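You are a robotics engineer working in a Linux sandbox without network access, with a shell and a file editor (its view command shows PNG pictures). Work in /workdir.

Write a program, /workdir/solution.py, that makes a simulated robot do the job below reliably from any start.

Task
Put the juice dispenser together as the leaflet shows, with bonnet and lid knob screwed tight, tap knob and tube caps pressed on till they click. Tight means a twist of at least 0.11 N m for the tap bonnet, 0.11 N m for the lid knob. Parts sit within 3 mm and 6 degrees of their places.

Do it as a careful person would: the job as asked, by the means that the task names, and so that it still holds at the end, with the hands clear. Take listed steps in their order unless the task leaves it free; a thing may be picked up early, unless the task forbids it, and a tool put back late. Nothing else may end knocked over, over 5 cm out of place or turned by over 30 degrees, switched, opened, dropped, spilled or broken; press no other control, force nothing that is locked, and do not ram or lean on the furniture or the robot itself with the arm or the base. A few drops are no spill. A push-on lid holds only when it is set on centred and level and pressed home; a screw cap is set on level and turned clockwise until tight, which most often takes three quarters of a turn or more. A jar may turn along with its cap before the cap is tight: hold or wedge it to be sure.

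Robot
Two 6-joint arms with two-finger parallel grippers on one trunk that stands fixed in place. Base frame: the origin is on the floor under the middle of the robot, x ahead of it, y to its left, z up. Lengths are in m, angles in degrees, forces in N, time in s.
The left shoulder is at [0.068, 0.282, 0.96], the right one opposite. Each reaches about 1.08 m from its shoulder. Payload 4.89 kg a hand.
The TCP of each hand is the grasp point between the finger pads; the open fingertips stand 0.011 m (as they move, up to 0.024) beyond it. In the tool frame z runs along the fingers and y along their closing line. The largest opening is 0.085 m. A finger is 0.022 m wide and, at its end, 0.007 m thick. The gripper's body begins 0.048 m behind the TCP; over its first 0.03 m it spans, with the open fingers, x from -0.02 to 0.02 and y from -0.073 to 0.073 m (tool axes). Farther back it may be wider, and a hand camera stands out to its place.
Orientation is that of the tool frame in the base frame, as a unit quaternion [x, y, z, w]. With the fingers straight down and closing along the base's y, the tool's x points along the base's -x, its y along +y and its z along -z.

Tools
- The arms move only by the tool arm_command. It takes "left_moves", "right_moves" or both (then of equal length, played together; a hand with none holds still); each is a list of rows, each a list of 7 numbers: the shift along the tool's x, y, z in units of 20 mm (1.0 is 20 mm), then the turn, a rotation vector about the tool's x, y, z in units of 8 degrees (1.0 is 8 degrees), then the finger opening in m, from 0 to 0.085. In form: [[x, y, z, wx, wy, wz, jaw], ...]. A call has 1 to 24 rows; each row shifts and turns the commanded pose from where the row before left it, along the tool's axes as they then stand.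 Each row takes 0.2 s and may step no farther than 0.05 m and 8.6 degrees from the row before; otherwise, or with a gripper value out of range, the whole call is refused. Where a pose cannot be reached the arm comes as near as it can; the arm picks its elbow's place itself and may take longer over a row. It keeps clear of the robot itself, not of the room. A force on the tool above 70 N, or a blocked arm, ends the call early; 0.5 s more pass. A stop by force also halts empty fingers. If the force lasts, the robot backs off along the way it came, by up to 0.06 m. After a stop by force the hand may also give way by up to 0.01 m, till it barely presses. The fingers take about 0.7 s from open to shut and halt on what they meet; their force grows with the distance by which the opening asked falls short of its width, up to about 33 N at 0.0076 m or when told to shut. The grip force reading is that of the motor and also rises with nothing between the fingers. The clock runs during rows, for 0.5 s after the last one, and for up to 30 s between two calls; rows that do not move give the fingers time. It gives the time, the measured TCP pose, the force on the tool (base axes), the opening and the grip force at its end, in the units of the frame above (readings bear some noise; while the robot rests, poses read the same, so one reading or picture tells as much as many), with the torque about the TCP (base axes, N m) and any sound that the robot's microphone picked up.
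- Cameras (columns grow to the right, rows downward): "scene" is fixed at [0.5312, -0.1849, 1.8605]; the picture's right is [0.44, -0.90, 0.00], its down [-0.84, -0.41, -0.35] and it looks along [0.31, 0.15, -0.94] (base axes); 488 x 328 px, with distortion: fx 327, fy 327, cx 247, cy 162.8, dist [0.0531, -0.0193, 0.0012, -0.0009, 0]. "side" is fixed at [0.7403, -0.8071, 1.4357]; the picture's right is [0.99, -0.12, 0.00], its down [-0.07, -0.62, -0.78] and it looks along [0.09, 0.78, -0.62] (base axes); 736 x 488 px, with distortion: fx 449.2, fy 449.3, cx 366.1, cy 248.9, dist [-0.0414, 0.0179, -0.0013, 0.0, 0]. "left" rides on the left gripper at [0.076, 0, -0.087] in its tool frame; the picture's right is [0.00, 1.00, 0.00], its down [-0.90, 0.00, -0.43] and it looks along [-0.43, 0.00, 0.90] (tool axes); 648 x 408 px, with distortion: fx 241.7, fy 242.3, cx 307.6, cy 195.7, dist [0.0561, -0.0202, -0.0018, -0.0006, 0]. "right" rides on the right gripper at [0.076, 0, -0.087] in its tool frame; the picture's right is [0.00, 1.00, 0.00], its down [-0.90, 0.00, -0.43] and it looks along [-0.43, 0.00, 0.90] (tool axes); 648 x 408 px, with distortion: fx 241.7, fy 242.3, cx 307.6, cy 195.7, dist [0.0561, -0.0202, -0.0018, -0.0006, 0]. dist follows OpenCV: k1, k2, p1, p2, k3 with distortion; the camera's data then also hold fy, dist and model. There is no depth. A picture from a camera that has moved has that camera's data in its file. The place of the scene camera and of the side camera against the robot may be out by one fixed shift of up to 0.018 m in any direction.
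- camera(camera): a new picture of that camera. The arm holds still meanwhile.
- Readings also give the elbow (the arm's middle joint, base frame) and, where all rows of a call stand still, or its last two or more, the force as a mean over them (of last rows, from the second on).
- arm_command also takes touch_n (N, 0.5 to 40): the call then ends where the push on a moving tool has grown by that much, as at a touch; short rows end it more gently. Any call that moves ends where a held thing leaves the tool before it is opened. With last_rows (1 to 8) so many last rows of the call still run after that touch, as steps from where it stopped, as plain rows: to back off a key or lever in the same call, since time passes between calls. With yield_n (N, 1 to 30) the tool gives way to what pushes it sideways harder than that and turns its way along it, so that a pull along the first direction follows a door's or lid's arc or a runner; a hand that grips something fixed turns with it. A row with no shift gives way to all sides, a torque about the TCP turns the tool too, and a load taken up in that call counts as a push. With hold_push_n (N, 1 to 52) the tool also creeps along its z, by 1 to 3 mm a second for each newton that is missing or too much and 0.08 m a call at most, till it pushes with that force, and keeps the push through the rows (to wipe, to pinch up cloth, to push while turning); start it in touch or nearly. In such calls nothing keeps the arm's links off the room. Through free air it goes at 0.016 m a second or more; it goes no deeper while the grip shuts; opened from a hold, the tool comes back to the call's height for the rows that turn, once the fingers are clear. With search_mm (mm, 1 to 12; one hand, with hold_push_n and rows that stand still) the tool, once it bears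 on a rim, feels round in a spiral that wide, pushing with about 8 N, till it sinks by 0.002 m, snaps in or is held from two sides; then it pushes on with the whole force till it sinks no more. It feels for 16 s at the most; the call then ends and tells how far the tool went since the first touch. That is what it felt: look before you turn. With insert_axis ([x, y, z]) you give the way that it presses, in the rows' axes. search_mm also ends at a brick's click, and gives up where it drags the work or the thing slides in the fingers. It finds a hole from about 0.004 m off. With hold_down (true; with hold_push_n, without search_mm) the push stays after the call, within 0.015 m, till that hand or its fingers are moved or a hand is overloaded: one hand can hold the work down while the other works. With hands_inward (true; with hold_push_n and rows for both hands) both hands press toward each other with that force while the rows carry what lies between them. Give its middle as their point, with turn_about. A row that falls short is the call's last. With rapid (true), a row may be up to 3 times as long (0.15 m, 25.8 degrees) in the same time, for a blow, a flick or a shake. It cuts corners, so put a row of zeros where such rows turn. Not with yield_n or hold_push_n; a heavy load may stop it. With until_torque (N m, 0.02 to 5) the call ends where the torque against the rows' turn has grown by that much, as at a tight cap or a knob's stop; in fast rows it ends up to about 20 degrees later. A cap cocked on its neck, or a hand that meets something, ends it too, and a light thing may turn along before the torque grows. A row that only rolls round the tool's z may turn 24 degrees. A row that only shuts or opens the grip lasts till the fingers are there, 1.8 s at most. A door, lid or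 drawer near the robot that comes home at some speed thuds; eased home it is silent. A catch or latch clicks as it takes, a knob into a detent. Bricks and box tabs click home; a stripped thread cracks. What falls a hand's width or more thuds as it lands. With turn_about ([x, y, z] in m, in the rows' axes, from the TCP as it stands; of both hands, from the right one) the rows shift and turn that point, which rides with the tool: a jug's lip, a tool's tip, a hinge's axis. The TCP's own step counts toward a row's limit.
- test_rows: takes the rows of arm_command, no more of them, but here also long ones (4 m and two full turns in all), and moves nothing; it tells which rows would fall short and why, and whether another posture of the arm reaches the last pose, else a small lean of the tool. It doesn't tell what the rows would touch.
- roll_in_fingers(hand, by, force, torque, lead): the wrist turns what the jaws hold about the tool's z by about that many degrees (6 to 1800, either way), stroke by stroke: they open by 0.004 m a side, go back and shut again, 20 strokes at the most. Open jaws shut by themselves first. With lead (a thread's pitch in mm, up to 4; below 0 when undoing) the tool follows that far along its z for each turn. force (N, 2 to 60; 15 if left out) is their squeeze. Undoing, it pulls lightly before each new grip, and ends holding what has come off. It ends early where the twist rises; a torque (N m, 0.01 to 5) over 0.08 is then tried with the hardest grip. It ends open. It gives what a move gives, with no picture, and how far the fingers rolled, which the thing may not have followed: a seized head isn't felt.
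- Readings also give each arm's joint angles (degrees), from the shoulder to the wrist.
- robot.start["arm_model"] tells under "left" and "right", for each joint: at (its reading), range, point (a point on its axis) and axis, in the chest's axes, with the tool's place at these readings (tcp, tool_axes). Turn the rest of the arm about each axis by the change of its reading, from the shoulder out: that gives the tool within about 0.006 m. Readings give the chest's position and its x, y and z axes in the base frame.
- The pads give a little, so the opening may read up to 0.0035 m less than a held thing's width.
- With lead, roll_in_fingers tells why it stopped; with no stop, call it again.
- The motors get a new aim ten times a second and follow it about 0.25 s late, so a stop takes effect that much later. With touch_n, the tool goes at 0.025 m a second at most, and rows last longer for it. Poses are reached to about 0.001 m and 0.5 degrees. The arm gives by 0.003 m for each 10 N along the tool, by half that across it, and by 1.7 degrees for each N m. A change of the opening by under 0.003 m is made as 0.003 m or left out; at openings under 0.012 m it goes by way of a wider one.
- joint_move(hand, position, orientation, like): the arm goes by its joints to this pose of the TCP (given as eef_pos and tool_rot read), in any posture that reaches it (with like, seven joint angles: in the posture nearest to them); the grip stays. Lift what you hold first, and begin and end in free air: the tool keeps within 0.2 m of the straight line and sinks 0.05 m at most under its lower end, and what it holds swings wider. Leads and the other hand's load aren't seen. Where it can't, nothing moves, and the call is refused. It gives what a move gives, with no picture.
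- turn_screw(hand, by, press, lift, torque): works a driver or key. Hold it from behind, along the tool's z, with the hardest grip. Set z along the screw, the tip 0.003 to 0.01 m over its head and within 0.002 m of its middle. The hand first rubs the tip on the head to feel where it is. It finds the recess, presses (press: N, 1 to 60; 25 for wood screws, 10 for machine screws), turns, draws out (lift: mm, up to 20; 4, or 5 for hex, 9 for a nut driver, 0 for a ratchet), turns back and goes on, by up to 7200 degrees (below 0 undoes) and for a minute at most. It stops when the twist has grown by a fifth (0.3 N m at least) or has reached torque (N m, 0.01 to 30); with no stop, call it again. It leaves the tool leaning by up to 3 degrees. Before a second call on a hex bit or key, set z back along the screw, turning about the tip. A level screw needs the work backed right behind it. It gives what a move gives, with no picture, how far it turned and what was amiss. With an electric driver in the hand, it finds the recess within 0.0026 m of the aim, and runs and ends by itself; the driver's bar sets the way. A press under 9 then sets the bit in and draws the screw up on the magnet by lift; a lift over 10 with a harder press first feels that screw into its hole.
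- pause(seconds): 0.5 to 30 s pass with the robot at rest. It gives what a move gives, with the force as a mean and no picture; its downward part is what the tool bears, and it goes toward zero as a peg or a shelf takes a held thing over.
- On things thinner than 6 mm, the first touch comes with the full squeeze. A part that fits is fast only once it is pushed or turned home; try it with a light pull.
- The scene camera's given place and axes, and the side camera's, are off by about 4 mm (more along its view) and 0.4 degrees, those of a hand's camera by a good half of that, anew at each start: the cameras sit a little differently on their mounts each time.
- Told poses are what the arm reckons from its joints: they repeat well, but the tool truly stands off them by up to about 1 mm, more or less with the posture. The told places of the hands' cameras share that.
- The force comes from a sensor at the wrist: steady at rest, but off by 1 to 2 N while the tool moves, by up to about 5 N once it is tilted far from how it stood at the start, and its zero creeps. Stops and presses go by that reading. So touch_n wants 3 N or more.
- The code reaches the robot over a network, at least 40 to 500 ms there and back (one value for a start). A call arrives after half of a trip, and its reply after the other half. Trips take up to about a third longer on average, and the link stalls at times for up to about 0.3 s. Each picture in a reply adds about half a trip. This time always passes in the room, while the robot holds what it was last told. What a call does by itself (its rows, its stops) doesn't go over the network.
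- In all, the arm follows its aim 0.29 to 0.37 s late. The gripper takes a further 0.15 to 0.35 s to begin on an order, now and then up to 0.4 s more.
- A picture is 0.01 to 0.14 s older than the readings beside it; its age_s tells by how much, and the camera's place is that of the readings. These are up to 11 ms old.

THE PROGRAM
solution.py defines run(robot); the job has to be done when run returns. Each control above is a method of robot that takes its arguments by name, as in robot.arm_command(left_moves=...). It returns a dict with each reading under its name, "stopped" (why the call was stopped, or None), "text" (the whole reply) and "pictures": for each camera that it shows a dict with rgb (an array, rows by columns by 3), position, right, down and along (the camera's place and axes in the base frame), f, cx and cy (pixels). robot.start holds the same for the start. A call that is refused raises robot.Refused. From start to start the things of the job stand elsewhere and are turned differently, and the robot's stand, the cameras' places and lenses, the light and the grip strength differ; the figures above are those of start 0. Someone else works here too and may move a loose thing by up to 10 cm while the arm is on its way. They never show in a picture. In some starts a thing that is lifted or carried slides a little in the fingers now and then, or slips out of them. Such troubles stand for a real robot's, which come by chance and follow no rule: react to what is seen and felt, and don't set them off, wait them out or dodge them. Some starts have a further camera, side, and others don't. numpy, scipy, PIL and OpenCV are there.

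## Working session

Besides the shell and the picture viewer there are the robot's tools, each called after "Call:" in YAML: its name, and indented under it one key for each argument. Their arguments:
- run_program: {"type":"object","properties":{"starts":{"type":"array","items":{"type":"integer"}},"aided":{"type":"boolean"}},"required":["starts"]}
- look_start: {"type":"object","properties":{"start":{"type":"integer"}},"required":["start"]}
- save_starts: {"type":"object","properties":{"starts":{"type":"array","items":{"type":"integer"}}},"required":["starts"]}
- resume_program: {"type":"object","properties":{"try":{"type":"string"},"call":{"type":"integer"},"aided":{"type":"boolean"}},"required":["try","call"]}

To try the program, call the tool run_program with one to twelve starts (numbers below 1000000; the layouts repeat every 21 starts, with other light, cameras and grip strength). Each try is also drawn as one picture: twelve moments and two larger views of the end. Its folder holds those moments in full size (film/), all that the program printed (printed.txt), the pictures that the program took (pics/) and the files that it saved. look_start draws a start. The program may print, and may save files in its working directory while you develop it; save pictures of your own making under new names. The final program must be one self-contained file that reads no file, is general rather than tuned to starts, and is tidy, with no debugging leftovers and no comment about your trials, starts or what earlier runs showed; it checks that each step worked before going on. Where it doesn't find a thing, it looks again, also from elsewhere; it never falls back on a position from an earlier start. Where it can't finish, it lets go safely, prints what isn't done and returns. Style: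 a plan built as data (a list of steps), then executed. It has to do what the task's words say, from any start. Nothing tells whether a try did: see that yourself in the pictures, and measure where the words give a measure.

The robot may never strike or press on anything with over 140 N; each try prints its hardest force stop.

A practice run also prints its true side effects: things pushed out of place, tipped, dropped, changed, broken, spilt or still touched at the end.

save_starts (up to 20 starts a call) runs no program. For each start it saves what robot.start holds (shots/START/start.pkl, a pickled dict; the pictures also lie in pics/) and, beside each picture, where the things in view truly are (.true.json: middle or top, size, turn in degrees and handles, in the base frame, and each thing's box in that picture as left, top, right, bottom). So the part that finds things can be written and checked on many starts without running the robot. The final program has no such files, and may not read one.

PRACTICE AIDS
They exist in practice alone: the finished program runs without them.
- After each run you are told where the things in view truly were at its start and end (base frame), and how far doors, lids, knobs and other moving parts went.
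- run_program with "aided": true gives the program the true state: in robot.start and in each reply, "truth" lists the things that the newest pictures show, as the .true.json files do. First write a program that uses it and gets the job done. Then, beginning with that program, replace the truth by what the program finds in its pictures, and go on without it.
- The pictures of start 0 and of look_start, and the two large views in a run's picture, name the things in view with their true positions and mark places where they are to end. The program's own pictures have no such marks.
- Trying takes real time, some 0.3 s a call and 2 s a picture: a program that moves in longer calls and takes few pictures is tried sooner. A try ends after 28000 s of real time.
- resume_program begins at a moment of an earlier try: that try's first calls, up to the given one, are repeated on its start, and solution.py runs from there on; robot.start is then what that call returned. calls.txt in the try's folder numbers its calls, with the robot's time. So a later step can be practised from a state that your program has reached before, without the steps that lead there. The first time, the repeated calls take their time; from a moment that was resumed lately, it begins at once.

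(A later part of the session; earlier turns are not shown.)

```bash
cd /workdir && cat src/d_motion.py src/e_grasps.py
```

```text
# ---------------------------------------------------------------- the room and the arms

class Room:
    """Where the table and the things on it are, which parts sit on which and which may have tipped over,
    and whether all that is known for sure."""

    def __init__(self, table):
        self.table = table
        self.things = {}
        self.hosts = {}
        self.upset = set()
        self.known = False

    def without(self, *names):
        return {name: pose for name, pose in self.things.items() if name not in names}

    def stack(self, name, pose):
        """A thing at that pose, with all the parts that sit on it: {name: pose}."""
        stack = {name: pose}
        for part, host in self.hosts.items():
            if host == name:
                stack.update(self.stack(part, pose @ self.things[name].inv() @ self.things[part]))
        return stack

    def move(self, name, pose):
        self.things.update(self.stack(name, pose))

    def sights(self, name, pose, views):
        """What the views would show of that stack: (view, outline in the thing's frame) pairs."""
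        stack = self.stack(name, pose)
        things = {**self.things, **stack}
        sights = [(view, np.vstack([placed(pose.inv() @ at, seen_outline(part, at, view, things))
                                    for part, at in stack.items()])) for view in views]
        return [(view, outline) for view, outline in sights if len(outline) >= 8]

    @contextmanager
    def imagined(self):
        """Whatever is changed within is undone afterwards."""
        real = self.things, self.hosts
        self.things, self.hosts = dict(self.things), dict(self.hosts)
        try:
            yield
        finally:
            self.things, self.hosts = real

    def holds(self, points, margin=0.0):
        """Whether the points lie over the table."""
        return bool((np.abs((self.table.inv() @ points)[..., :2]) < TABLE_HALF - margin).all())

    def fits(self, name, pose):
        """Whether the part could be there: clear of the others, and not inside one that is hollow."""
        skip = ("table", "leaflet", *self.stack(name, pose))
        inside = any(norm(other.p - pose.p) < (0.075 if part == "tank" else 0.012) for part, other in self.without(*skip).items())
        return not inside and self.clearance(balls_round(name, pose), skip).min() > -0.008

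    def clearance(self, balls, skip=()):
        """For each ball, the gap to the nearest of table, walls and things."""
        centres, radii = balls[..., :3], balls[..., 3]
        local = self.table.inv() @ centres
        gap = np.minimum(TABLE_HALF[0] + 0.02 - local[..., 0], TABLE_HALF[1] + 0.24 + local[..., 1])
        if "table" not in skip:
            gap = np.minimum(gap, local[..., 2])
        for name, pose in self.things.items():
            if name not in skip:
                near = norm(centres - pose.p) < extent(name) + radii + 0.1
                gap[near] = np.minimum(gap[near], distance_to(name, pose, centres[near]))
        return gap - radii

    def skyline(self, *skip):
        """A height above every part, wherever it may have been moved to."""
        tops = [heights(name, pose)[1] for name, pose in self.without("leaflet", *skip).items()]
        return max([heights("tank", self.table)[1], *tops]) + 0.015


def apart(first, second):
    """Gaps between each posture of one arm and each of the other, both given as rows of balls."""
    a, b = first[:, None, -19:, None], second[None, :, None, -19:]
    return (norm(a[..., :3] - b[..., :3]) - a[..., 3] - b[..., 3]).min((2, 3))


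class Arm:
    def __init__(self, robot, name, room):
        self.robot, self.name, self.room = robot, name, room
        self.side = 1 if name == "left" else -1
        self.home = self.station = Pose((0.35, 0.39 * self.side, 1.11), tool_rot(0))
        self.other = None
        self.mount = None
        self.jaw = OPEN
        self.load = self.in_hand = self.source = None
        self.clicked = False
        self.read(robot.start)
        self.aim = self.first = self.pose

    def read(self, reply):
        self.stopped = reply.get("stopped")
        self.pose = Pose(reply[self.name + "_eef_pos"], Rotation.from_quat(reply[self.name + "_tool_rot"]).as_matrix())
        self.force = np.array(reply[self.name + "_contact_force"], float)
        self.torque = np.array(reply[self.name + "_torque"], float)
        self.width = reply[self.name + "_gripper_width"]
        self.clicked |= bool(re.search("heard.*(snap|click)", reply.get("text", "")))
        if self.load:
            self.room.things[self.load] = self.pose @ self.in_hand
            if self.width < 0.0008 or "left the tool" in (self.stopped or ""):
                lost, self.load, self.aim = self.load, None, self.pose
                self.room.things[lost] = grounded(lost, self.room.things[lost])
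                self.room.upset.add(lost)
                raise Trouble(f"the {lost} slipped out of the fingers")

    def send(self, rows, **options):
        """Plays rows and keeps track of the commanded pose. Tells why they were stopped, if they were."""
        moves = {self.name + "_moves": [[float(v) for v in (*row, self.jaw)] for row in rows]}
        self.read(self.robot.arm_command(**moves, **options))
        for row in rows:
            self.aim = self.aim @ Pose(0.02 * np.array(row[:3]), rot(8 * np.array(row[3:])))
        off, turn = self.pose.p - self.aim.p, rotvec(self.pose.R @ self.aim.R.T)
        share = 1.0 if self.stopped or norm(off) > 0.001 or norm(turn) > 0.6 else 0.3
        self.aim = Pose(self.aim.p + share * off, rot(share * turn) @ self.aim.R)
        return self.stopped

    def follow(self, poses, **options):
        for k in range(0, len(poses), 24):
            steps = [a.inv() @ b for a, b in zip([self.aim] + poses[k:], poses[k:k + 24])]
            if self.send([[*step.p / 0.02, *rotvec(step.R) / 8] for step in steps], **options):
                break
        return self.stopped

    def line(self, goal, step=0.02):
        if self.follow(between(self.aim, goal, step, 8)):
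            raise Trouble(f"the {self.name} arm met something")

    def feel(self, goal, force, step=0.005):
        """Goes slowly toward the goal. Tells whether it met something."""
        return bool(self.follow(between(self.aim, goal, step, 8), touch_n=force))

    def set_jaw(self, opening):
        if opening != self.jaw:
            self.jaw = opening
            self.send([STILL] * 2)
            self.aim = self.pose

    def picture(self):
        self.read(self.robot.pause(seconds=0.5))
        self.aim = self.pose
        return self.robot.camera(camera=self.name)["pictures"][self.name]

    def look(self):
        return View(self.picture(), self.pose, self.width, self.mount)

    def reaches(self, poses, spare=0.008):
        reach, bend, roll, _ = posture(self.side, poses)
        return (reach > spare) & (np.abs(roll) < 170) & (bend > 20) & (bend < 160)

    def balls(self, poses, opening, loaded=False):
        """For each pose, balls round the load, the hand and the arm."""
        balls = hand_balls(opening)
        if loaded:
            balls = np.vstack([balls_round(self.load, self.in_hand), balls])
        hand = np.array([np.c_[pose @ balls[:, :3], balls[:, 3]] for pose in poses])
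        return np.concatenate([hand, posture(self.side, poses)[3]], 1)

    def ball_gaps(self, poses, opening, skip=(), loaded=False):
        balls = self.balls(poses, opening, loaded)
        to_other = apart(balls, self.other.balls([self.other.station], OPEN))[:, 0] - 0.03
        return np.c_[self.room.clearance(balls, skip), to_other]

    def gaps(self, poses):
        """For each pose, the smallest gap between the arm as it is now and anything else."""
        return self.ball_gaps(poses, max(self.jaw, self.width), (self.load,), bool(self.load)).min(1)

    def lowest(self, poses):
        """For each pose, the height of the lowest point of hand and load."""
        balls = self.balls(poses, max(self.jaw, self.width), bool(self.load))
        return (balls[..., 2] - balls[..., 3]).min(1)

    def at_heights(self, poses, levels, slant=False):
        """The poses moved to those heights, straight or along the fingers, and drawn in to stay within reach."""
        poses = [pose.shifted((z - pose.p[2]) * (pose.R[:, 2] / pose.R[2, 2] if slant and z > pose.p[2] else UP))
                 for pose, z in zip(poses, levels)]
        for _ in range(6):
            lacks = 0.005 - posture(self.side, poses)[0]
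            if lacks.max() < 0.001:
                break
            poses = [pose.shifted(1.1 * max(lack, 0) * heading(bearing(arm_base(self.side) - pose.p)))
                     for pose, lack in zip(poses, lacks)]
        return poses

    def rise(self, height):
        self.line(self.at_heights([self.aim], [self.aim.p[2] + height])[0], 0.01)

    def track(self, goal, bulge):
        """Poses from here to the goal along a bow that bulges sideways by that much, without the wrist wrapping."""
        for long_way in (False, True):
            poses = [self.aim] + between(self.aim, goal, 0.03 if self.load else 0.04, 8, long_way)
            if np.abs(np.diff(posture(self.side, poses)[2])).max() < 90:
                break
        aside = bulge * heading(bearing(goal.p - self.aim.p) + 90)
        return [pose.shifted(np.sin(t) * aside) for pose, t in zip(poses, np.linspace(0, np.pi, len(poses)))]

    def way_over(self, track, margin, slant):
        """Poses that follow the track, rising once to clear all by the margin. None if they cannot.

        A load is carried no higher than need be; an empty hand stays above all parts.
        """
        start, goal = track[0], track[-1]
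        own = np.array([pose.p[2] for pose in track])
        levels = own - self.lowest(track) + TABLE_Z + 0.025
        if not (self.load and self.room.known):
            levels = np.maximum(own - self.lowest(track) + self.room.skyline(self.load), own)
        levels[[0, -1]] = np.maximum(levels, own)[[0, -1]]
        blocked = np.arange(len(track))
        while len(blocked) and levels.max() < 1.4:
            blocked = blocked[self.gaps(self.at_heights([track[k] for k in blocked], levels[blocked], slant)) < margin]
            levels[blocked] += 0.015
        levels = maximum_filter1d(levels, 3)
        levels = np.minimum(np.maximum.accumulate(levels), np.maximum.accumulate(levels[::-1])[::-1])
        up, down = np.arange(own[0], levels[0], 0.04)[1:], np.arange(own[-1], levels[-1], 0.04)[:0:-1]
        stops = [start, *self.at_heights([start] * len(up) + track + [goal] * len(down), [*up, *levels, *down], slant), goal]
        poses = [pose for a, b in zip(stops, stops[1:]) if b is goal or norm(b.p - a.p) > 0.001 or b.R is not a.R
                 for pose in between(a, b, 3 * margin, 8.3)]
        wanted = np.full(len(poses), 0.003)
        for end, gap in zip((start, goal), self.gaps([start, goal])):
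            wanted = np.minimum(wanted, [gap - 0.002 + max(norm(pose.p - end.p) - 0.13, 0) for pose in poses])
        free = not len(blocked) and (posture(self.side, poses)[0] > 0).all() and (self.gaps(poses) > wanted).all()
        return poses if free else None

    def hazard(self, poses):
        """How bad it would be to lose the load on this way: high up, near the table's edge or over the tank."""
        places = np.array([pose @ self.in_hand.p for pose in poses])
        over_tank = norm((places - self.room.things["tank"].p)[:, :2]) < 0.09
        near_edge = np.array([not self.room.holds(place, 0.07) for place in places])
        return (places[:, 2] - TABLE_Z + 0.08 + 0.3 * over_tank + 0.3 * near_edge).sum()

    def route(self, goal):
        """Poses of a free way to the goal, or None."""
        bulges = norm((goal.p - self.aim.p)[:2]) * np.array([0, 0.2, -0.2, 0.4, -0.4])
        for margin, slant in product((0.016, 0.006), (False, True)):
            ways = filter(None, (self.way_over(self.track(goal, bulge), margin, slant) for bulge in bulges))
            way = min(ways, key=self.hazard, default=None) if self.load else next(ways, None)
            if way:
                return way
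        return None

    def travel(self, goal):
        """Goes to the goal by a free way, feeling its way where it ends among the parts."""
        if self.other.station is self.other.home and goal is not self.home:
            self.other.park()
        poses = self.route(goal)
        if not poses:
            raise Trouble(f"the {self.name} arm finds no free way")
        open_air = self.lowest(poses) > self.room.skyline(self.load) - 0.002
        if self.load and self.room.known:
            open_air |= np.array([norm((pose.p - goal.p)[:2]) > 0.06 for pose in poses])
        fast = np.flatnonzero([True, *open_air])[-1]
        if self.follow(poses[:fast]) or self.follow(poses[fast:], touch_n=8):
            raise Trouble(f"the {self.name} arm met something on its way")

    def back_off(self):
        """Feels its way a little toward where there is more room."""
        ways = [between(self.aim, self.aim.shifted(shift).raised(0.03), 0.01, 8) for shift in shift_grid((50, 50, 0), 50)]
        self.follow(max(ways, key=lambda way: self.reaches(way, 0).mean() + self.gaps(way).mean()), touch_n=6)

    def park(self):
        if norm(self.pose.p - self.home.p) > 0.02:
            if not self.route(self.home):
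                self.back_off()
            self.travel(self.home)


# ---------------------------------------------------------------- grasps

@dataclass(frozen=True)
class Grip:
    """How a part is held (mm, in its frame, or in that of the part on its head if `flipped`).

    The fingertips reach down to `tips`. When they lean, their lower corners reach to `floor`, and they go some way
    `past` the part's axis. At `spots` off that axis the fingers close along the radius, or turned from it by `turn`.
    """
    width: float
    tips: float
    floor: float
    spots: tuple = ((0, 0),)
    turn: float = 0.0
    lean: int = 90
    past: float = 3.5
    flipped: bool = False

    @property
    def opening(self):
        return max(self.width + 16, 22) * MM


def rim_spots(radius, angles):
    return tuple(tuple(radius * heading(angle)[:2]) for angle in angles)


def end_spots(y):
    return (0, y), (0, -y)


def either_way_up(grip, **changes):
    return [grip, replace(grip, flipped=True, **changes)]


GRIPS = {
    "stand": [Grip(5.4, 114.5, 114.5, rim_spots(78.6, range(30, 331, 15)), lean=30)],
    "pan": [Grip(2.8, 8, 6, end_spots(48.6)), *either_way_up(Grip(56, 4, 2.5, end_spots(32), 90))],
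    "grate": [Grip(2.4, 19, 18, end_spots(44.6)), *either_way_up(Grip(48.6, 4, 2.5, end_spots(28), 90))],
    "tank": [Grip(3.7, 103, 103, rim_spots(73.2, range(0, 360, 15)), lean=30)],
    "plunger": [Grip(6, 38, 31, past=2.5), Grip(20, 42, 30, past=3, flipped=True)],
    "bonnet": either_way_up(Grip(40, 2.5, 2.5)),
    "tap knob": either_way_up(Grip(24.5, 8, 2.5), tips=2.5),
    "ice tube": either_way_up(Grip(40, 85, 74, past=8)),
    "infuser": either_way_up(Grip(32, 85, 74, past=8)),
    "ice cap": either_way_up(Grip(46.6, 2.5, 2.5)),
    "infuser cap": either_way_up(Grip(38.6, 2.5, 2.5)),
    "lid": [Grip(28, 14.5, 14.5)],
    "lid knob": either_way_up(Grip(33.6, 10, 2.5), tips=2.5),
}


@dataclass
class Grasp:
    """A tool pose in a part's frame. Grasps of one kind differ only by the part's symmetry."""
    grip: Grip
    lean: float
    kind: tuple
    pose: Pose


@cache
def grasps(name):
    found = []
    for number, grip in enumerate(GRIPS[name]):
        frame = end_for_end(name) if grip.flipped else Pose()
        for spot, lean in product(grip.spots, sorted(range(-grip.lean, grip.lean + 1, 10), key=abs)):
            sine, cosine = abs(np.sin(np.radians(lean))), np.cos(np.radians(lean))
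            lift = max(11 * sine - (grip.tips - grip.floor), 0)
            yaws = range(0, 360, 15) if is_round(name) else bearing(spot) + grip.turn + np.array([90, -90])
            for way, yaw in enumerate(yaws):
                R = tool_rot(yaw, lean)
                tips = (*spot, grip.tips + lift) + np.sign(lean) * max(lift * cosine, grip.past) * sine * heading(yaw)
                kind = (number, lean, way, spot)[:2 if is_round(name) else 3 if len(grip.spots) == 2 else 4]
                found.append(Grasp(grip, lean, kind, frame @ Pose(tips * MM - tip_reach(grip.width * MM) * R[:, 2], R)))
    return found


def standoff(name, pose):
    """How far above its grasp the hand looks at the part."""
    return min(np.ptp(heights(name, pose)), 0.032) + 0.023


def crowding(gaps):
    """A cost for each row of gaps round the hand."""
    lack = np.maximum(0.015 - gaps, 0) ** 2
    return 2e4 * lack.max(1) + 4e3 * lack.sum(1)


def strain(arm, tools):
    """A cost for each pose, by how near it is to the arm's limits."""
    spare, _, roll, _ = posture(arm.side, tools)
    return np.abs(roll) / 180 + 50 * np.maximum(0.03 - spare, 0)


def usable_grasps(arm, name, pose, rise):
    """The grasps by which the arm can hold the part at that pose and raise it that far, as (cost, grasp) pairs."""
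    for grip in GRIPS[name]:
        hand = hand_balls(grip.width * MM)
        options = [(grasp, pose @ grasp.pose) for grasp in grasps(name) if grasp.grip is grip]
        options = [(grasp, tool) for grasp, tool in options if tool.R[2, 2] < -0.45 and abs(tool.R[2, 1]) < 0.45
                   and (hand[:, :3] @ tool.R[2] - hand[:, 3]).min() + tool.p[2] > TABLE_Z + 0.001]
        for height in (0, rise):
            options = options and list(compress(options, arm.reaches([tool.raised(height) for _, tool in options])))
        if not options:
            continue
        tools = [tool for _, tool in options]
        gaps = np.min([arm.ball_gaps([tool.raised(height) for tool in tools], opening, (name, "table"))
                       for height, opening in [(0, grip.width * MM), *product((0, 0.025, 0.06), [grip.opening])]], 0)
        for (grasp, tool), cost, gap in zip(options, crowding(gaps) + strain(arm, tools), gaps.min(1)):
            if gap > 0.001:
                yield cost + (180 - tool.tilt) / 8 + 20 * abs(tool.R[2, 1]) + grip.turn / 30, grasp
```

```bash
cd /workdir && cat src/f_plan.py
```

```text
# ---------------------------------------------------------------- the plan

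@dataclass
class Seat:
    """Where a part belongs on its host (mm). Its heights above that place: `entry`, where it meets the host
    if it misses; `loose`, where it lies till it is fastened; `hover`, from where it goes straight down.
    A `blind` seat is hidden by the part in the hand."""
    host: str
    at: tuple
    entry: float
    hover: float
    loose: float = 0.0
    blind: bool = False


SEATS = {
    "pan": Seat("stand", (130, 0, 12), entry=5, hover=40),
    "grate": Seat("pan", (0, 0, 4), entry=16, hover=50),
    "tank": Seat("stand", (0, 0, 112), entry=14, hover=45),
    "plunger": Seat("tank", (125, 0, 16), entry=30, hover=60),
    "bonnet": Seat("plunger", (0, 0, 18), entry=40, hover=75, loose=11),
    "tap knob": Seat("plunger", (0, 0, 48), entry=10, hover=45, loose=1),
    "ice tube": Seat("tank", (0, -34, 4), entry=17, hover=150),
    "infuser": Seat("tank", (0, 36, 4), entry=17, hover=150),
    "ice cap": Seat("ice tube", (0, 0, 103), entry=9, hover=55, loose=1),
    "infuser cap": Seat("infuser", (0, 0, 103), entry=9, hover=55, loose=1),
    "lid": Seat("tank", (0, 0, 127), entry=8, hover=55, blind=True),
    "lid knob": Seat("lid", (0, 0, 26), entry=12, hover=45, loose=3),
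}


@dataclass
class Step:
    """An action of the job on a part. `push` (N) bears on a part while it is screwed on;
    `steady` is what the other hand holds down meanwhile."""
    action: str
    part: str
    push: float = 0.0
    steady: str = ""

    def __str__(self):
        return f"{self.action} the {self.part}"


PLAN = [
    Step("position", "stand"),
    Step("place", "pan"),
    Step("place", "grate"),
    Step("place", "tank"),
    Step("place", "plunger"),
    Step("place", "bonnet"),
    Step("screw", "bonnet", push=3),
    Step("place", "tap knob"),
    Step("press", "tap knob", steady="tank"),
    Step("place", "ice tube"),
    Step("place", "infuser"),
    Step("place", "ice cap"),
    Step("press", "ice cap"),
    Step("place", "infuser cap"),
    Step("press", "infuser cap"),
    Step("place", "lid"),
    Step("place", "lid knob"),
    Step("screw", "lid knob", push=15),
    Step("centre", "bonnet"),
]

RELAY_COST = 6.0
TUMBLED = 30


@dataclass
class Carry:
    """A way to take a part by one grasp and put it at `goal` by another of the same kind."""
    cost: float
    arm: Arm
    take: Grasp
    put: Grasp
    goal: Pose


def cheapest(carries):
    return min(filter(None, carries), key=lambda carry: carry.cost, default=None)


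class Planner:
    """Works out which arm does what from where. It moves nothing. `whim` varies its choices."""

    def __init__(self, room, arms):
        self.room, self.arms = room, arms
        self.whim, self.dice = 0.0, np.random.default_rng(0)

    def seat(self, name):
        host = self.room.things[SEATS[name].host]
        return upright(*host @ (np.array(SEATS[name].at) * MM), host.yaw)

    def holds(self, name, pose, rise=0.0):
        """The best grasp of each kind by which a part can be held at that pose: {(arm, kind): (cost, grasp)}."""
        found = [(cost + self.whim * self.dice.random(), arm, grasp) for arm in self.arms
                 for cost, grasp in usable_grasps(arm, name, pose, max(rise, standoff(name, pose)))]
        return {(arm, grasp.kind): (cost, grasp) for cost, arm, grasp in sorted(found, key=lambda hold: -hold[0])}

    @staticmethod
    def carry(takes, puts, goal, extra=0.0):
        return cheapest(Carry(takes[key][0] + puts[key][0] + extra, key[0], takes[key][1], puts[key][1], goal)
                        for key in takes if key in puts)

    def blockers(self, name):
        """The fewest loose parts that have to make room before a hand can get at a part. None if that is no help."""
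        room, pose = self.room, self.room.things[name]
        others = sorted(room.without(name, "stand", "leaflet", *room.hosts), key=lambda other: norm(room.things[other].p - pose.p))
        for some in chain.from_iterable(combinations(others[:4], count) for count in range(3)):
            with room.imagined():
                if all(self.holds(part, room.things.pop(part)) for part in (*some[::-1], name)):
                    return some[::-1]
        return None

    def free_places(self, name, ways, stand_poses=()):
        """For each free spot on the table, the handiest first: the poses with room for a part lying in these ways."""
        radius = max(norm(solid.half) + solid.r for solid in SHAPES[name]) * MM
        spots = self.room.table @ level_grid(TABLE_HALF - radius - 0.06, 0.02).reshape(-1, 3)
        balls = np.stack([np.c_[spots + height * UP, np.full(len(spots), radius)] for height in (0.01, 0.06, 0.13)])
        gap = self.room.clearance(balls, ("table", name)).min(0)
        for pose in stand_poses:
            gap = np.minimum(gap, distance_to("stand", pose, balls[..., :3]).min(0) - radius)
        reach = np.sort([norm((spots - arm_base(arm.side))[:, :2]) for arm in self.arms], 0)
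        cost = np.maximum(reach - [[0.75], [0.85]], 0).sum(0) + 3 * np.maximum(0.08 - gap, 0)
        cost += 0.15 * (norm(spots - self.room.things[name].p) + norm(spots - self.room.things["stand"].p))
        cost += 0.02 * self.whim * self.dice.random(len(spots))
        cost[gap < 0.025] = np.inf
        while np.isfinite(cost.min()):
            spot = spots[cost.argmin()]
            cost[norm(spots - spot) < 0.06] = np.inf
            poses = [upright(*spot, self.room.things["stand"].yaw + yaw) @ way
                     for way in ways for yaw in range(0, 360, 45 if turnable(name, way) else 360)]
            yield [pose for pose in poses if self.room.clearance(balls_round(name, pose), ("table", name)).min() > 0.02
                   and all(gap_between(name, pose, "stand", other) > 0.02 for other in stand_poses)]

    def next_carry(self, name):
        """The carry that brings a part to its seat or, if that is awkward, to a place from where it is easier."""
        seat = self.seat(name)
        takes, puts = self.holds(name, self.room.things[name]), self.holds(name, seat, SEATS[name].hover * MM)
        if not takes or not puts:
            raise Trouble(f"no hand can get at the {name}" + ("'s seat" if takes else ""))
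        puts = {key: (cost + (grasp.lean / 8) ** 2, grasp) for key, (cost, grasp) in puts.items()}
        best = self.carry(takes, puts, seat)
        least = sum(min(cost for cost, _ in holds.values()) for holds in (takes, puts)) + RELAY_COST
        for pose in islice(chain.from_iterable(self.free_places(name, [Pose()])), 56):
            if best and best.cost < least + 4:
                break
            holds = self.holds(name, pose)
            onward = self.carry(holds, puts, seat)
            best = cheapest([best, self.carry(takes, holds, pose, RELAY_COST + (onward.cost if onward else 100))])
        if not best:
            raise Trouble(f"the {name} cannot be carried anywhere")
        return best

    def toward_upright(self, name, takes, poses):
        """The first carry of the cheapest chain over these poses that ends at an upright one."""
        holds = {pose: self.holds(name, pose) for pose in poses}
        to_go = {pose: 0.0 for pose in poses if pose.tilt < 1}
        for _ in range(2):
            for pose in poses:
                carry = cheapest(self.carry(holds[pose], holds[goal], goal, rest) for goal, rest in to_go.items())
                if carry:
                    to_go[pose] = min(to_go.get(pose, np.inf), carry.cost + RELAY_COST)
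        return cheapest(self.carry(takes, holds[goal], goal, rest) for goal, rest in to_go.items())

    def carry_aside(self, name, stand_poses=()):
        """The first of the carries that leave a part upright at a free place on the table."""
        pose = self.room.things[name]
        takes = self.holds(name, pose)
        if not takes:
            raise Trouble(f"no hand can get at the {name}")
        places = self.free_places(name, rests(name) if pose.tilt > TUMBLED else [Pose()], stand_poses)
        carries = (self.toward_upright(name, takes, poses) for poses in places)
        best = min(islice(filter(None, carries), 4), key=lambda carry: carry.cost // 3, default=None)
        if not best:
            raise Trouble(f"there is no free place for the {name}")
        return best

    def upright_yaws(self, arm, name, tcp, opening, gap):
        """The longest run of yaws at which the hand, fingers down, is free at that place and can come from above."""
        yaws = np.arange(0, 360, 3)
        tools = [Pose(tcp, tool_rot(yaw)) for yaw in yaws]
        free = arm.reaches(tools) & arm.reaches([tool.raised(0.06) for tool in tools])
        free &= arm.ball_gaps(tools, opening, (name, SEATS[name].host)).min(1) > gap
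        yaws, free = np.roll(yaws, -free.argmin()), np.roll(free, -free.argmin())
        return np.unwrap(max(np.split(yaws, np.flatnonzero(~free)), key=len)[1:], period=360)

    def stroke(self, name):
        """How to screw a part: the arm, its pose where a stroke begins and the stroke's angle. None if none can."""
        tcp = self.seat(name) @ grasps(name)[0].pose.p + 0.004 * UP
        runs = {arm: self.upright_yaws(arm, name, tcp, GRIPS[name][0].opening, 0.003) for arm in self.arms}
        arm = max(runs, key=lambda arm: min(len(runs[arm]), 50) - 10 * norm(tcp - arm_base(arm.side)))
        if len(runs[arm]) < 12:
            return None
        angle = min(np.ptp(runs[arm]), 120)
        return arm, Pose(tcp, tool_rot(runs[arm].mean() + angle / 2)), angle

    def pressing(self, step):
        """How to press a part: the arm, its pose at the touch, and that of the other hand on what it steadies.
        None if none can."""
        top = self.seat(step.part).p + 2 * middle(step.part) + tip_reach(0) * UP
        ways = []
        for arm in self.arms:
            tools = [Pose(top, tool_rot(yaw)) for yaw in self.upright_yaws(arm, step.part, top, 0, 0.004)[::4]]
            if not tools:
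                continue
            costs = crowding(arm.ball_gaps(tools, 0, (step.part,))) + strain(arm, tools)
            if not step.steady:
                ways += [(cost, arm, tool, None) for cost, tool in zip(costs, tools)]
                continue
            held = self.room.things[step.steady]
            for grasp_cost, grasp in usable_grasps(arm.other, step.steady, held, standoff(step.steady, held)):
                touch = grasp.pose.raised(2 * middle(step.steady)[2] - grasp.grip.floor * MM)
                lever = norm((held @ touch.p - top)[:2])
                gaps = apart(arm.other.balls([held @ touch], OPEN), arm.balls(tools + [t.raised(0.1) for t in tools], OPEN))
                ways += [(cost + grasp_cost - 100 * min(gap, 0.09) - 150 * lever, arm, tool, touch)
                         for cost, tool, gap in zip(costs, tools, gaps.reshape(2, -1).min(0)) if gap > 0.04 and lever > 0.17]
        return min(ways, key=lambda way: way[0] + self.whim * self.dice.random())[1:] if ways else None

    def centring(self, name):
        """The arm that can best put its fingers left and right of a part on the tap, and that pose in the stand's frame."""
        stand = self.room.things["stand"]
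        pose = Pose(self.seat("tank") @ self.room.things["tank"].inv() @ self.seat(name).p, stand.R)
        ways = [(cost + 30 * abs(grasp.pose.R[0, 1]), arm, stand.inv() @ pose @ grasp.pose) for arm in self.arms
                for cost, grasp in usable_grasps(arm, name, pose, 0.05) if abs(grasp.pose.R[1, 1]) > 0.8]
        if not ways:
            raise Trouble(f"no hand can get at the {name}")
        return min(ways, key=lambda way: way[0])[1:]

    def in_the_way(self, way, steps):
        """The loose parts that have to be moved first if the stand is slid along these poses and the steps are done there.

        None if they cannot be moved, or the steps cannot be done there with some reach to spare.
        """
        room = self.room
        with room.imagined():
            movers = [name for name, pose in room.without("stand", "leaflet", *room.hosts).items()
                      if any(gap_between(name, pose, "stand", other) < 0.02 for other in way[1:])]
            room.things = room.without(*movers)
            room.move("stand", way[-1].shifted((0.02 if way[1:] else 0.008, 0, 0)))
            for step in steps:
                if step.action == "place":
                    if not self.holds(step.part, self.seat(step.part), SEATS[step.part].hover * MM):
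                        return None
                    if step.part not in movers and not self.holds(step.part, room.things[step.part]):
                        movers.append(step.part)
                    room.things[step.part] = self.seat(step.part)
                elif step.action == "screw" and not self.stroke(step.part):
                    return None
                elif step.action == "press" and not self.pressing(step):
                    return None
        return None if any(self.blockers(name) is None for name in movers) else movers

    def slide(self, start, goal):
        """The carry that slides the stand, pulling it by its rim so that it does not swing round."""
        centre, along = np.array([*SHAPES["stand"][0].at, 0]) * MM, heading(bearing(start.inv() @ goal.p))
        takes = {key: (cost + 100 * abs(np.cross(grasp.pose.p - centre, along)[2]) - 40 * grasp.pose.p @ along, grasp)
                 for key, (cost, grasp) in self.holds("stand", start).items()}
        carry = self.carry(takes, self.holds("stand", goal), goal)
        if not carry:
            raise Trouble("no hand can slide the stand")
        return carry

    def site(self, steps):
        """The shortest slide of the stand to where both arms can do the steps: its poses and the parts in the way."""
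        room, stand = self.room, self.room.things["stand"]
        shifts, tried = shift_grid((320, 320, 0), 10), []
        axis, tap = (np.sort([norm((stand @ point + shifts - arm_base(arm.side))[:, :2]) for arm in self.arms], 0)
                     for point in ((0, 0, 0), np.array(SEATS["plunger"].at) * MM))
        stretch = np.max([axis[0] - 0.83, 0.5 * (axis[1] - 0.92), tap[0] - 0.87, 0 * tap[0]], 0)
        corners = room.table.inv() @ (stand @ hull("stand") + shifts[:, None])
        brink = np.maximum(np.abs(corners[..., :2]) - TABLE_HALF + 0.015, 0).max((1, 2))
        cost = 0.5 * norm(shifts) + 1.5 * stretch + shifts.any(1) * (0.02 + 10 * brink)
        for k in np.argsort(cost):
            shift, goal = shifts[k], stand.shifted(shifts[k])
            if max(stretch[k], brink[k]) > 0.04 or any(norm(shift - other) < 0.025 for other in tried):
                continue
            if shift.any() and gap_between("stand", goal, "leaflet", room.things["leaflet"]) < 0.02:
                continue
            way = [stand.shifted(share * shift) for share in np.linspace(0, 1, 1 + int(np.ceil(norm(shift) / 0.02)))]
            movers = self.in_the_way(way, steps)
            if movers is not None:
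                return way, movers
            tried.append(shift)
            if len(tried) == 60:
                break
        raise Trouble("there is no place where both arms can work on the stand")
```

```bash
cd /workdir && cat src/g_eyes.py
```

```text
# ---------------------------------------------------------------- keeping track of things

# Where each hand looks from: x and y in the table's frame (y toward its own side), and its turn.
SURVEY = [(-0.30, 0.42, 0), (-0.30, 0.13, 0), (-0.10, 0.12, 0), (-0.08, 0.22, -70), (-0.08, 0.40, 0), (-0.08, 0.42, 70)]
BIG_PARTS = [*BODY, "lid"]
SMALL_PARTS = ["ice tube", "pan", "grate", "infuser", "ice cap", "infuser cap", "tap knob", "lid knob", "bonnet",
               "plunger"]
# What a fallen part may lie on: the table, the stand's plate, the grate.
FLOORS = (0.0, 0.012, 0.032)
# How far a part may be off where it is thought to be: shifts (mm), tilts and turn.
LOOSE = (8, 8, 0, 0, 0, 6)
JUST_SET = (0.6, 0.6, 5, 6, 6, 0.6)
PLAY = {"stand": (8, 8, 0, 0, 0, 0.1), "pan": (1, 1, 0, 0, 0, 0.5), "tank": (0.3, 0.3, 0, 0, 0, 5),
        "plunger": (0.7, 0.7, 0, 0.5, 0.5, 0), "ice tube": (0.7, 0.7, 0, 1, 1, 0),
        "infuser": (0.7, 0.7, 0, 1, 1, 0), "lid": (1.5, 1.5, 0, 0, 0, 0)}
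# How well the pictures have to bear out a part for it to count as found, and for a hunt to end at once.
FOUND, CERTAIN = 0.42, 0.55


def least_support(name):
    """The clear tank shows only faint edges, also when it is on the stand."""
    return 0.23 if name in BODY else FOUND


class Eyes:
    """Keeps the room's model true to what the cameras show."""

    def __init__(self, robot, room, arms, planner):
        self.robot, self.room, self.arms, self.planner = robot, room, arms, planner
        self.surveys = 0
        self.last_seen = {}
        self.overviews = []

    # ---- the whole table

    def watch(self):
        """Notes from overhead whether a loose thing has left the place where it is thought to be."""
        now = View(self.robot.camera(camera="scene")["pictures"]["scene"])
        for arm in self.arms:
            now.hide(arm.balls([arm.pose], OPEN, bool(arm.load))[0] + (0, 0, 0, 0.03))
        for name, pose in self.room.without(*self.room.hosts).items():
            earlier = [view for view, things in self.overviews if name in things and norm(things[name].p - pose.p) < 0.005]
            likeness = [now.likeness(view, pose @ hull(name)) for view in earlier]
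            if max(filter(None, likeness), default=1.0) < 0.45:
                self.room.known = False
        self.overviews.append((now, dict(self.room.things)))

    def stand_back(self):
        for arm in self.arms:
            arm.park()
        self.watch()

    def sweep(self, arm):
        """Views of the arm's half of the table, from a little elsewhere each time."""
        table, shots = self.room.table, []
        arm.set_jaw(OPEN)
        for x, y, yaw in SURVEY:
            at = table @ (x, y * arm.side, 0.29) + min(self.surveys, 1) * 0.05 * heading(140 * self.surveys)
            across = heading(bearing(at - arm_base(arm.side)) - 90)
            poses = [Pose(at + rise * UP, rot(lean * across) @ tool_rot(table.yaw + yaw * arm.side))
                     for rise in (0, 0.05) for lean in range(0, 50, 4)]
            usable = arm.reaches(poses, 0.015) & (arm.gaps(poses) > 0.025)
            if usable.any() and arm.route(poses[usable.argmax()]):
                arm.travel(poses[usable.argmax()])
                shots.append((arm.picture(), arm.pose))
        if not shots:
            raise Trouble(f"the {arm.name} hand cannot look over the table")
        arm.mount = arm.mount or camera_mount([picture for picture, _ in shots], arm.pose)
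        return [View(picture, tool, OPEN, arm.mount) for picture, tool in shots]

    def look_round(self):
        """Views of the whole table. The first time, table and leaflet are found in them."""
        room, pictures = self.room, self.robot.start["pictures"]
        overviews = [View(pictures["scene"])] + [View(pictures[arm.name], arm.first) for arm in self.arms]
        room.table = room.table or find_table(overviews)
        self.stand_back()
        scene = self.overviews[-1][0]
        if not self.surveys:
            room.table = find_table(overviews + [scene])
        views = [view for arm in self.arms for view in self.sweep(arm)]
        if not self.surveys:
            room.table = find_table(views + overviews + [scene])
            room.things["leaflet"] = find_leaflet(views + [scene], room.table)
        self.surveys += 1
        return views

    def survey(self, wanted):
        """Finds all that is not yet built in; what is doubtful or may be upset, from close by.

        A part that is hidden and not yet wanted is looked for again in its turn.
        """
        room, views = self.room, self.look_round()
        self.last_seen.update(room.things)
        loose = [name for name in BIG_PARTS + SMALL_PARTS if name not in room.hosts]
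        room.things = room.without(*set(loose) - set(room.hosts.values()))
        chart, missing, hidden = Chart(views, room, room.table, TABLE_HALF + 0.03, {}), [], set()
        for name in loose:
            finds = [chart.judge(name, self.last_seen[name])] if name in self.last_seen else []
            enough = FOUND if finds or name in BODY else CERTAIN
            finds += [chart.standing(name)] if name in BIG_PARTS or not finds else []
            best = max(finds, key=lambda find: find.merit)
            if best.merit > enough and (name in BODY or name not in room.upset):
                room.move(name, best.pose)
            else:
                missing.append(name)
        for name in missing:
            chart = Chart(views, room, room.table, TABLE_HALF + 0.03, room.without(name))
            best = chart.standing(name)
            pose = best.pose if best.merit > CERTAIN and name not in room.upset else self.hunt(name, chart)
            if not pose:
                if name in (wanted, *BODY) or name not in self.last_seen:
                    raise Trouble(f"the {name} is not to be seen")
                hidden.add(name)
            room.move(name, pose or self.last_seen[name])
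        self.overviews = [(self.overviews[-1][0], dict(room.things))]
        room.upset, room.known = hidden, True

    # ---- a part that has fallen or gone

    def guesses(self, name, chart):
        """Where the part may be, the likeliest first."""
        room = self.room
        seats = [self.planner.seat(name)] if SEATS[name].host in ("stand", *room.hosts) else []
        last = [self.last_seen[name]] if name in self.last_seen else []
        yield from (seat for seat, pose in product(seats, last) if norm((seat.p - pose.p)[:2]) < 0.03)
        for chart in (chart, chart.colour_blind()):
            yield from (find.pose for find in chart.lying(name, FLOORS, 14)[:6] if find.merit > FOUND)
        yield from last + seats + [chart.standing(name).pose]
        yield from (Pose(room.things["stand"] @ (0.13 * heading(angle))) for angle in range(0, 360, 90))

    def hunt(self, name, chart):
        """The pose of a part that may lie anywhere and anyhow. None if it is not to be seen."""
        finds, tried = [], []
        for guess in self.guesses(name, chart) if name in SEATS else ():
            if all(norm(guess @ middle(name) - other) > 0.06 for other in tried):
                tried.append(guess @ middle(name))
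                finds.append(self.inspect(name, guess))
                if finds[-1].merit > CERTAIN and finds[-1].evidence > 50:
                    return finds[-1].pose
        finds = [find for find in finds if find.merit > FOUND]
        return max(finds, key=lambda find: find.evidence + chart.judge(name, find.pose).evidence).pose if finds else None

    def close_views(self, name):
        """Views of a part from close by: one from above and three from the sides."""
        place, others = self.room.things[name] @ middle(name), self.room.without(name)
        turns = [tool_rot(yaw, lean) for yaw in range(0, 360, 30) for lean in (-15, 0, 15, 35)]
        poses = [Pose(place - distance * R[:, 2], R) for distance in (0.07, 0.1, 0.14, 0.2) for R in turns]
        options = []
        for arm in self.arms:
            free = arm.reaches(poses, 0.015) & (arm.ball_gaps(poses, OPEN).min(1) > 0.015)
            options += [(arm, pose, pose @ CAMERA - place) for pose in compress(poses, free)
                        if unhidden(place[None], pose @ CAMERA, others)[0]]
        eyes = np.reshape([eye for _, _, eye in options], (-1, 3))
        ways, costs, views = eyes / norm(eyes)[:, None], 8 * norm(eyes), []
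        for flatness in (-4, 1, 1, 1):
            k = next((k for k in np.argsort(costs + flatness * ways[:, 2])[:6] if options[k][0].route(options[k][1])), None)
            if k is not None:
                arm, pose, _ = options[k]
                arm.travel(pose)
                arm.set_jaw(OPEN)
                views.append(arm.look())
                costs += 6 * np.maximum(ways @ ways[k] - 0.4, 0) ** 2
        return views

    def inspect(self, name, guess):
        """The best find of a part round about a guess, however it lies there."""
        room = self.room
        with room.imagined():
            room.things[name] = guess
            views = self.close_views(name)
        if not views:
            return Find(guess, 0.0, 0.0)
        level = heights(name, guess)[0]
        lowest = level - 0.012 if level > TABLE_Z + 0.1 else TABLE_Z
        chart = Chart(views, room, Pose((*(guess @ middle(name))[:2], lowest)), (0.1, 0.1), room.without(name), False)
        finds = [chart.judge(name, guess, 3, 3), *chart.lying(name, np.arange(0, level + 0.013 - lowest, 0.006), 24)[:3]]
        sides = [Pose(), end_for_end(name)][:len(rests(name))]
        best = max((chart.judge(name, find.pose @ side, 3, 3) for find in finds for side in sides), key=lambda find: find.evidence)
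        return replace(best, pose=settled(name, best.pose))

    # ---- what is before the hand

    def spot(self, view, name, freedom):
        """Finds a part, with all that sits on it, near where it is thought to be. Tells how far off that was."""
        before, support = self.room.things[name], 0.0
        freedom = np.multiply(freedom, (1, 1, 1, 1, 1, turnable(name, before)))
        sights = self.room.sights(name, before, [view])
        if sights:
            pose, support = refit(before, sights, freedom, shift_grid(freedom[:3], max(0.6, freedom[0] / 10)),
                                  turn_grid(freedom[3:], (3, 3, 0.7)))
        if support < least_support(name):
            raise Trouble(f"the {name} is not where it was")
        self.room.move(name, pose)
        return norm(pose.p - before.p)

    def locate(self, view, name):
        """Finds a loose part, or a built-in one by way of all the parts under it. Tells how far the lowest was off."""
        room = self.room
        if name not in room.hosts:
            return self.spot(view, name, PLAY[name] if name == "stand" and "tank" in room.hosts else LOOSE)
        off = self.locate(view, room.hosts[name])
        room.move(name, upright(*self.planner.seat(name).p, room.things[name].yaw))
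        self.spot(view, name, PLAY[name])
        return off

    def spot_load(self, arm, view):
        """Finds the held part between the fingers. Tells how far it has slid, and how far it has tilted."""
        name, view, down = arm.load, view.from_hand(), -UP @ arm.pose.R
        pinch = Pose((0, 0, 0.012))
        sights = [(view, placed(pinch.inv() @ arm.in_hand, seen_outline(name, arm.in_hand, view, {})))]
        slides = np.arange(-2 * MM, standoff(name, Pose()) - 0.025, 0.6 * MM)[:, None] * down
        roll = 12 if name in ("tap knob", "lid knob") else 0 if is_round(name) else 2.5
        sway = 2 if roll and name != "lid knob" else 0.3
        pose, support = refit(pinch, sights, (0.3, 0.1, 0.3, sway, sway, 0.1 if is_round(name) else 1),
                              slides, turn_grid((roll, 24, 0), (max(roll / 5, 0.5), 2, 1)))
        if support < least_support(name):
            raise Trouble(f"the {name} does not sit right in the fingers")
        arm.in_hand = pose @ pinch.inv() @ arm.in_hand
        self.room.things[name] = arm.pose @ arm.in_hand
        return (pose.p - pinch.p) @ down, norm(rotvec(pose.R))

    def seated(self, name, screwed=False):
        """Whether a part was last seen in its seat. If so, it counts as built in from now on."""
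        room, seat = self.room, SEATS[name]
        pose, home = room.things[name], self.planner.seat(name)
        off, proud = home.inv() @ pose, heights(name, pose)[1] - heights(name, home)[1]
        room.hosts.pop(name, None)
        if (norm(off.p[:2]) < 4 * MM and off.tilt < 12 and (is_round(name) or abs(wrap(off.yaw, 180)) < 6)
                and proud < (4.5 if screwed else seat.loose + min(8, 0.7 * seat.entry)) * MM):
            room.things[name] = upright(*home.p, pose.yaw).raised(np.clip(off.p[2], 0, (not screwed) * seat.loose * MM))
            room.hosts[name] = seat.host
        return name in room.hosts

    def check_seat(self, arm, name, screwed=False):
        """Makes sure that a part sits in its seat. Tells where it is."""
        view = arm.look()
        self.locate(view, "tank" if "tank" in self.room.hosts else "stand")
        self.room.hosts.pop(name, None)
        self.spot(view, name, JUST_SET)
        place = self.room.things[name] @ middle(name)
        if not self.seated(name, screwed):
            raise Trouble(f"the {name} does not sit in its place")
        return place
```

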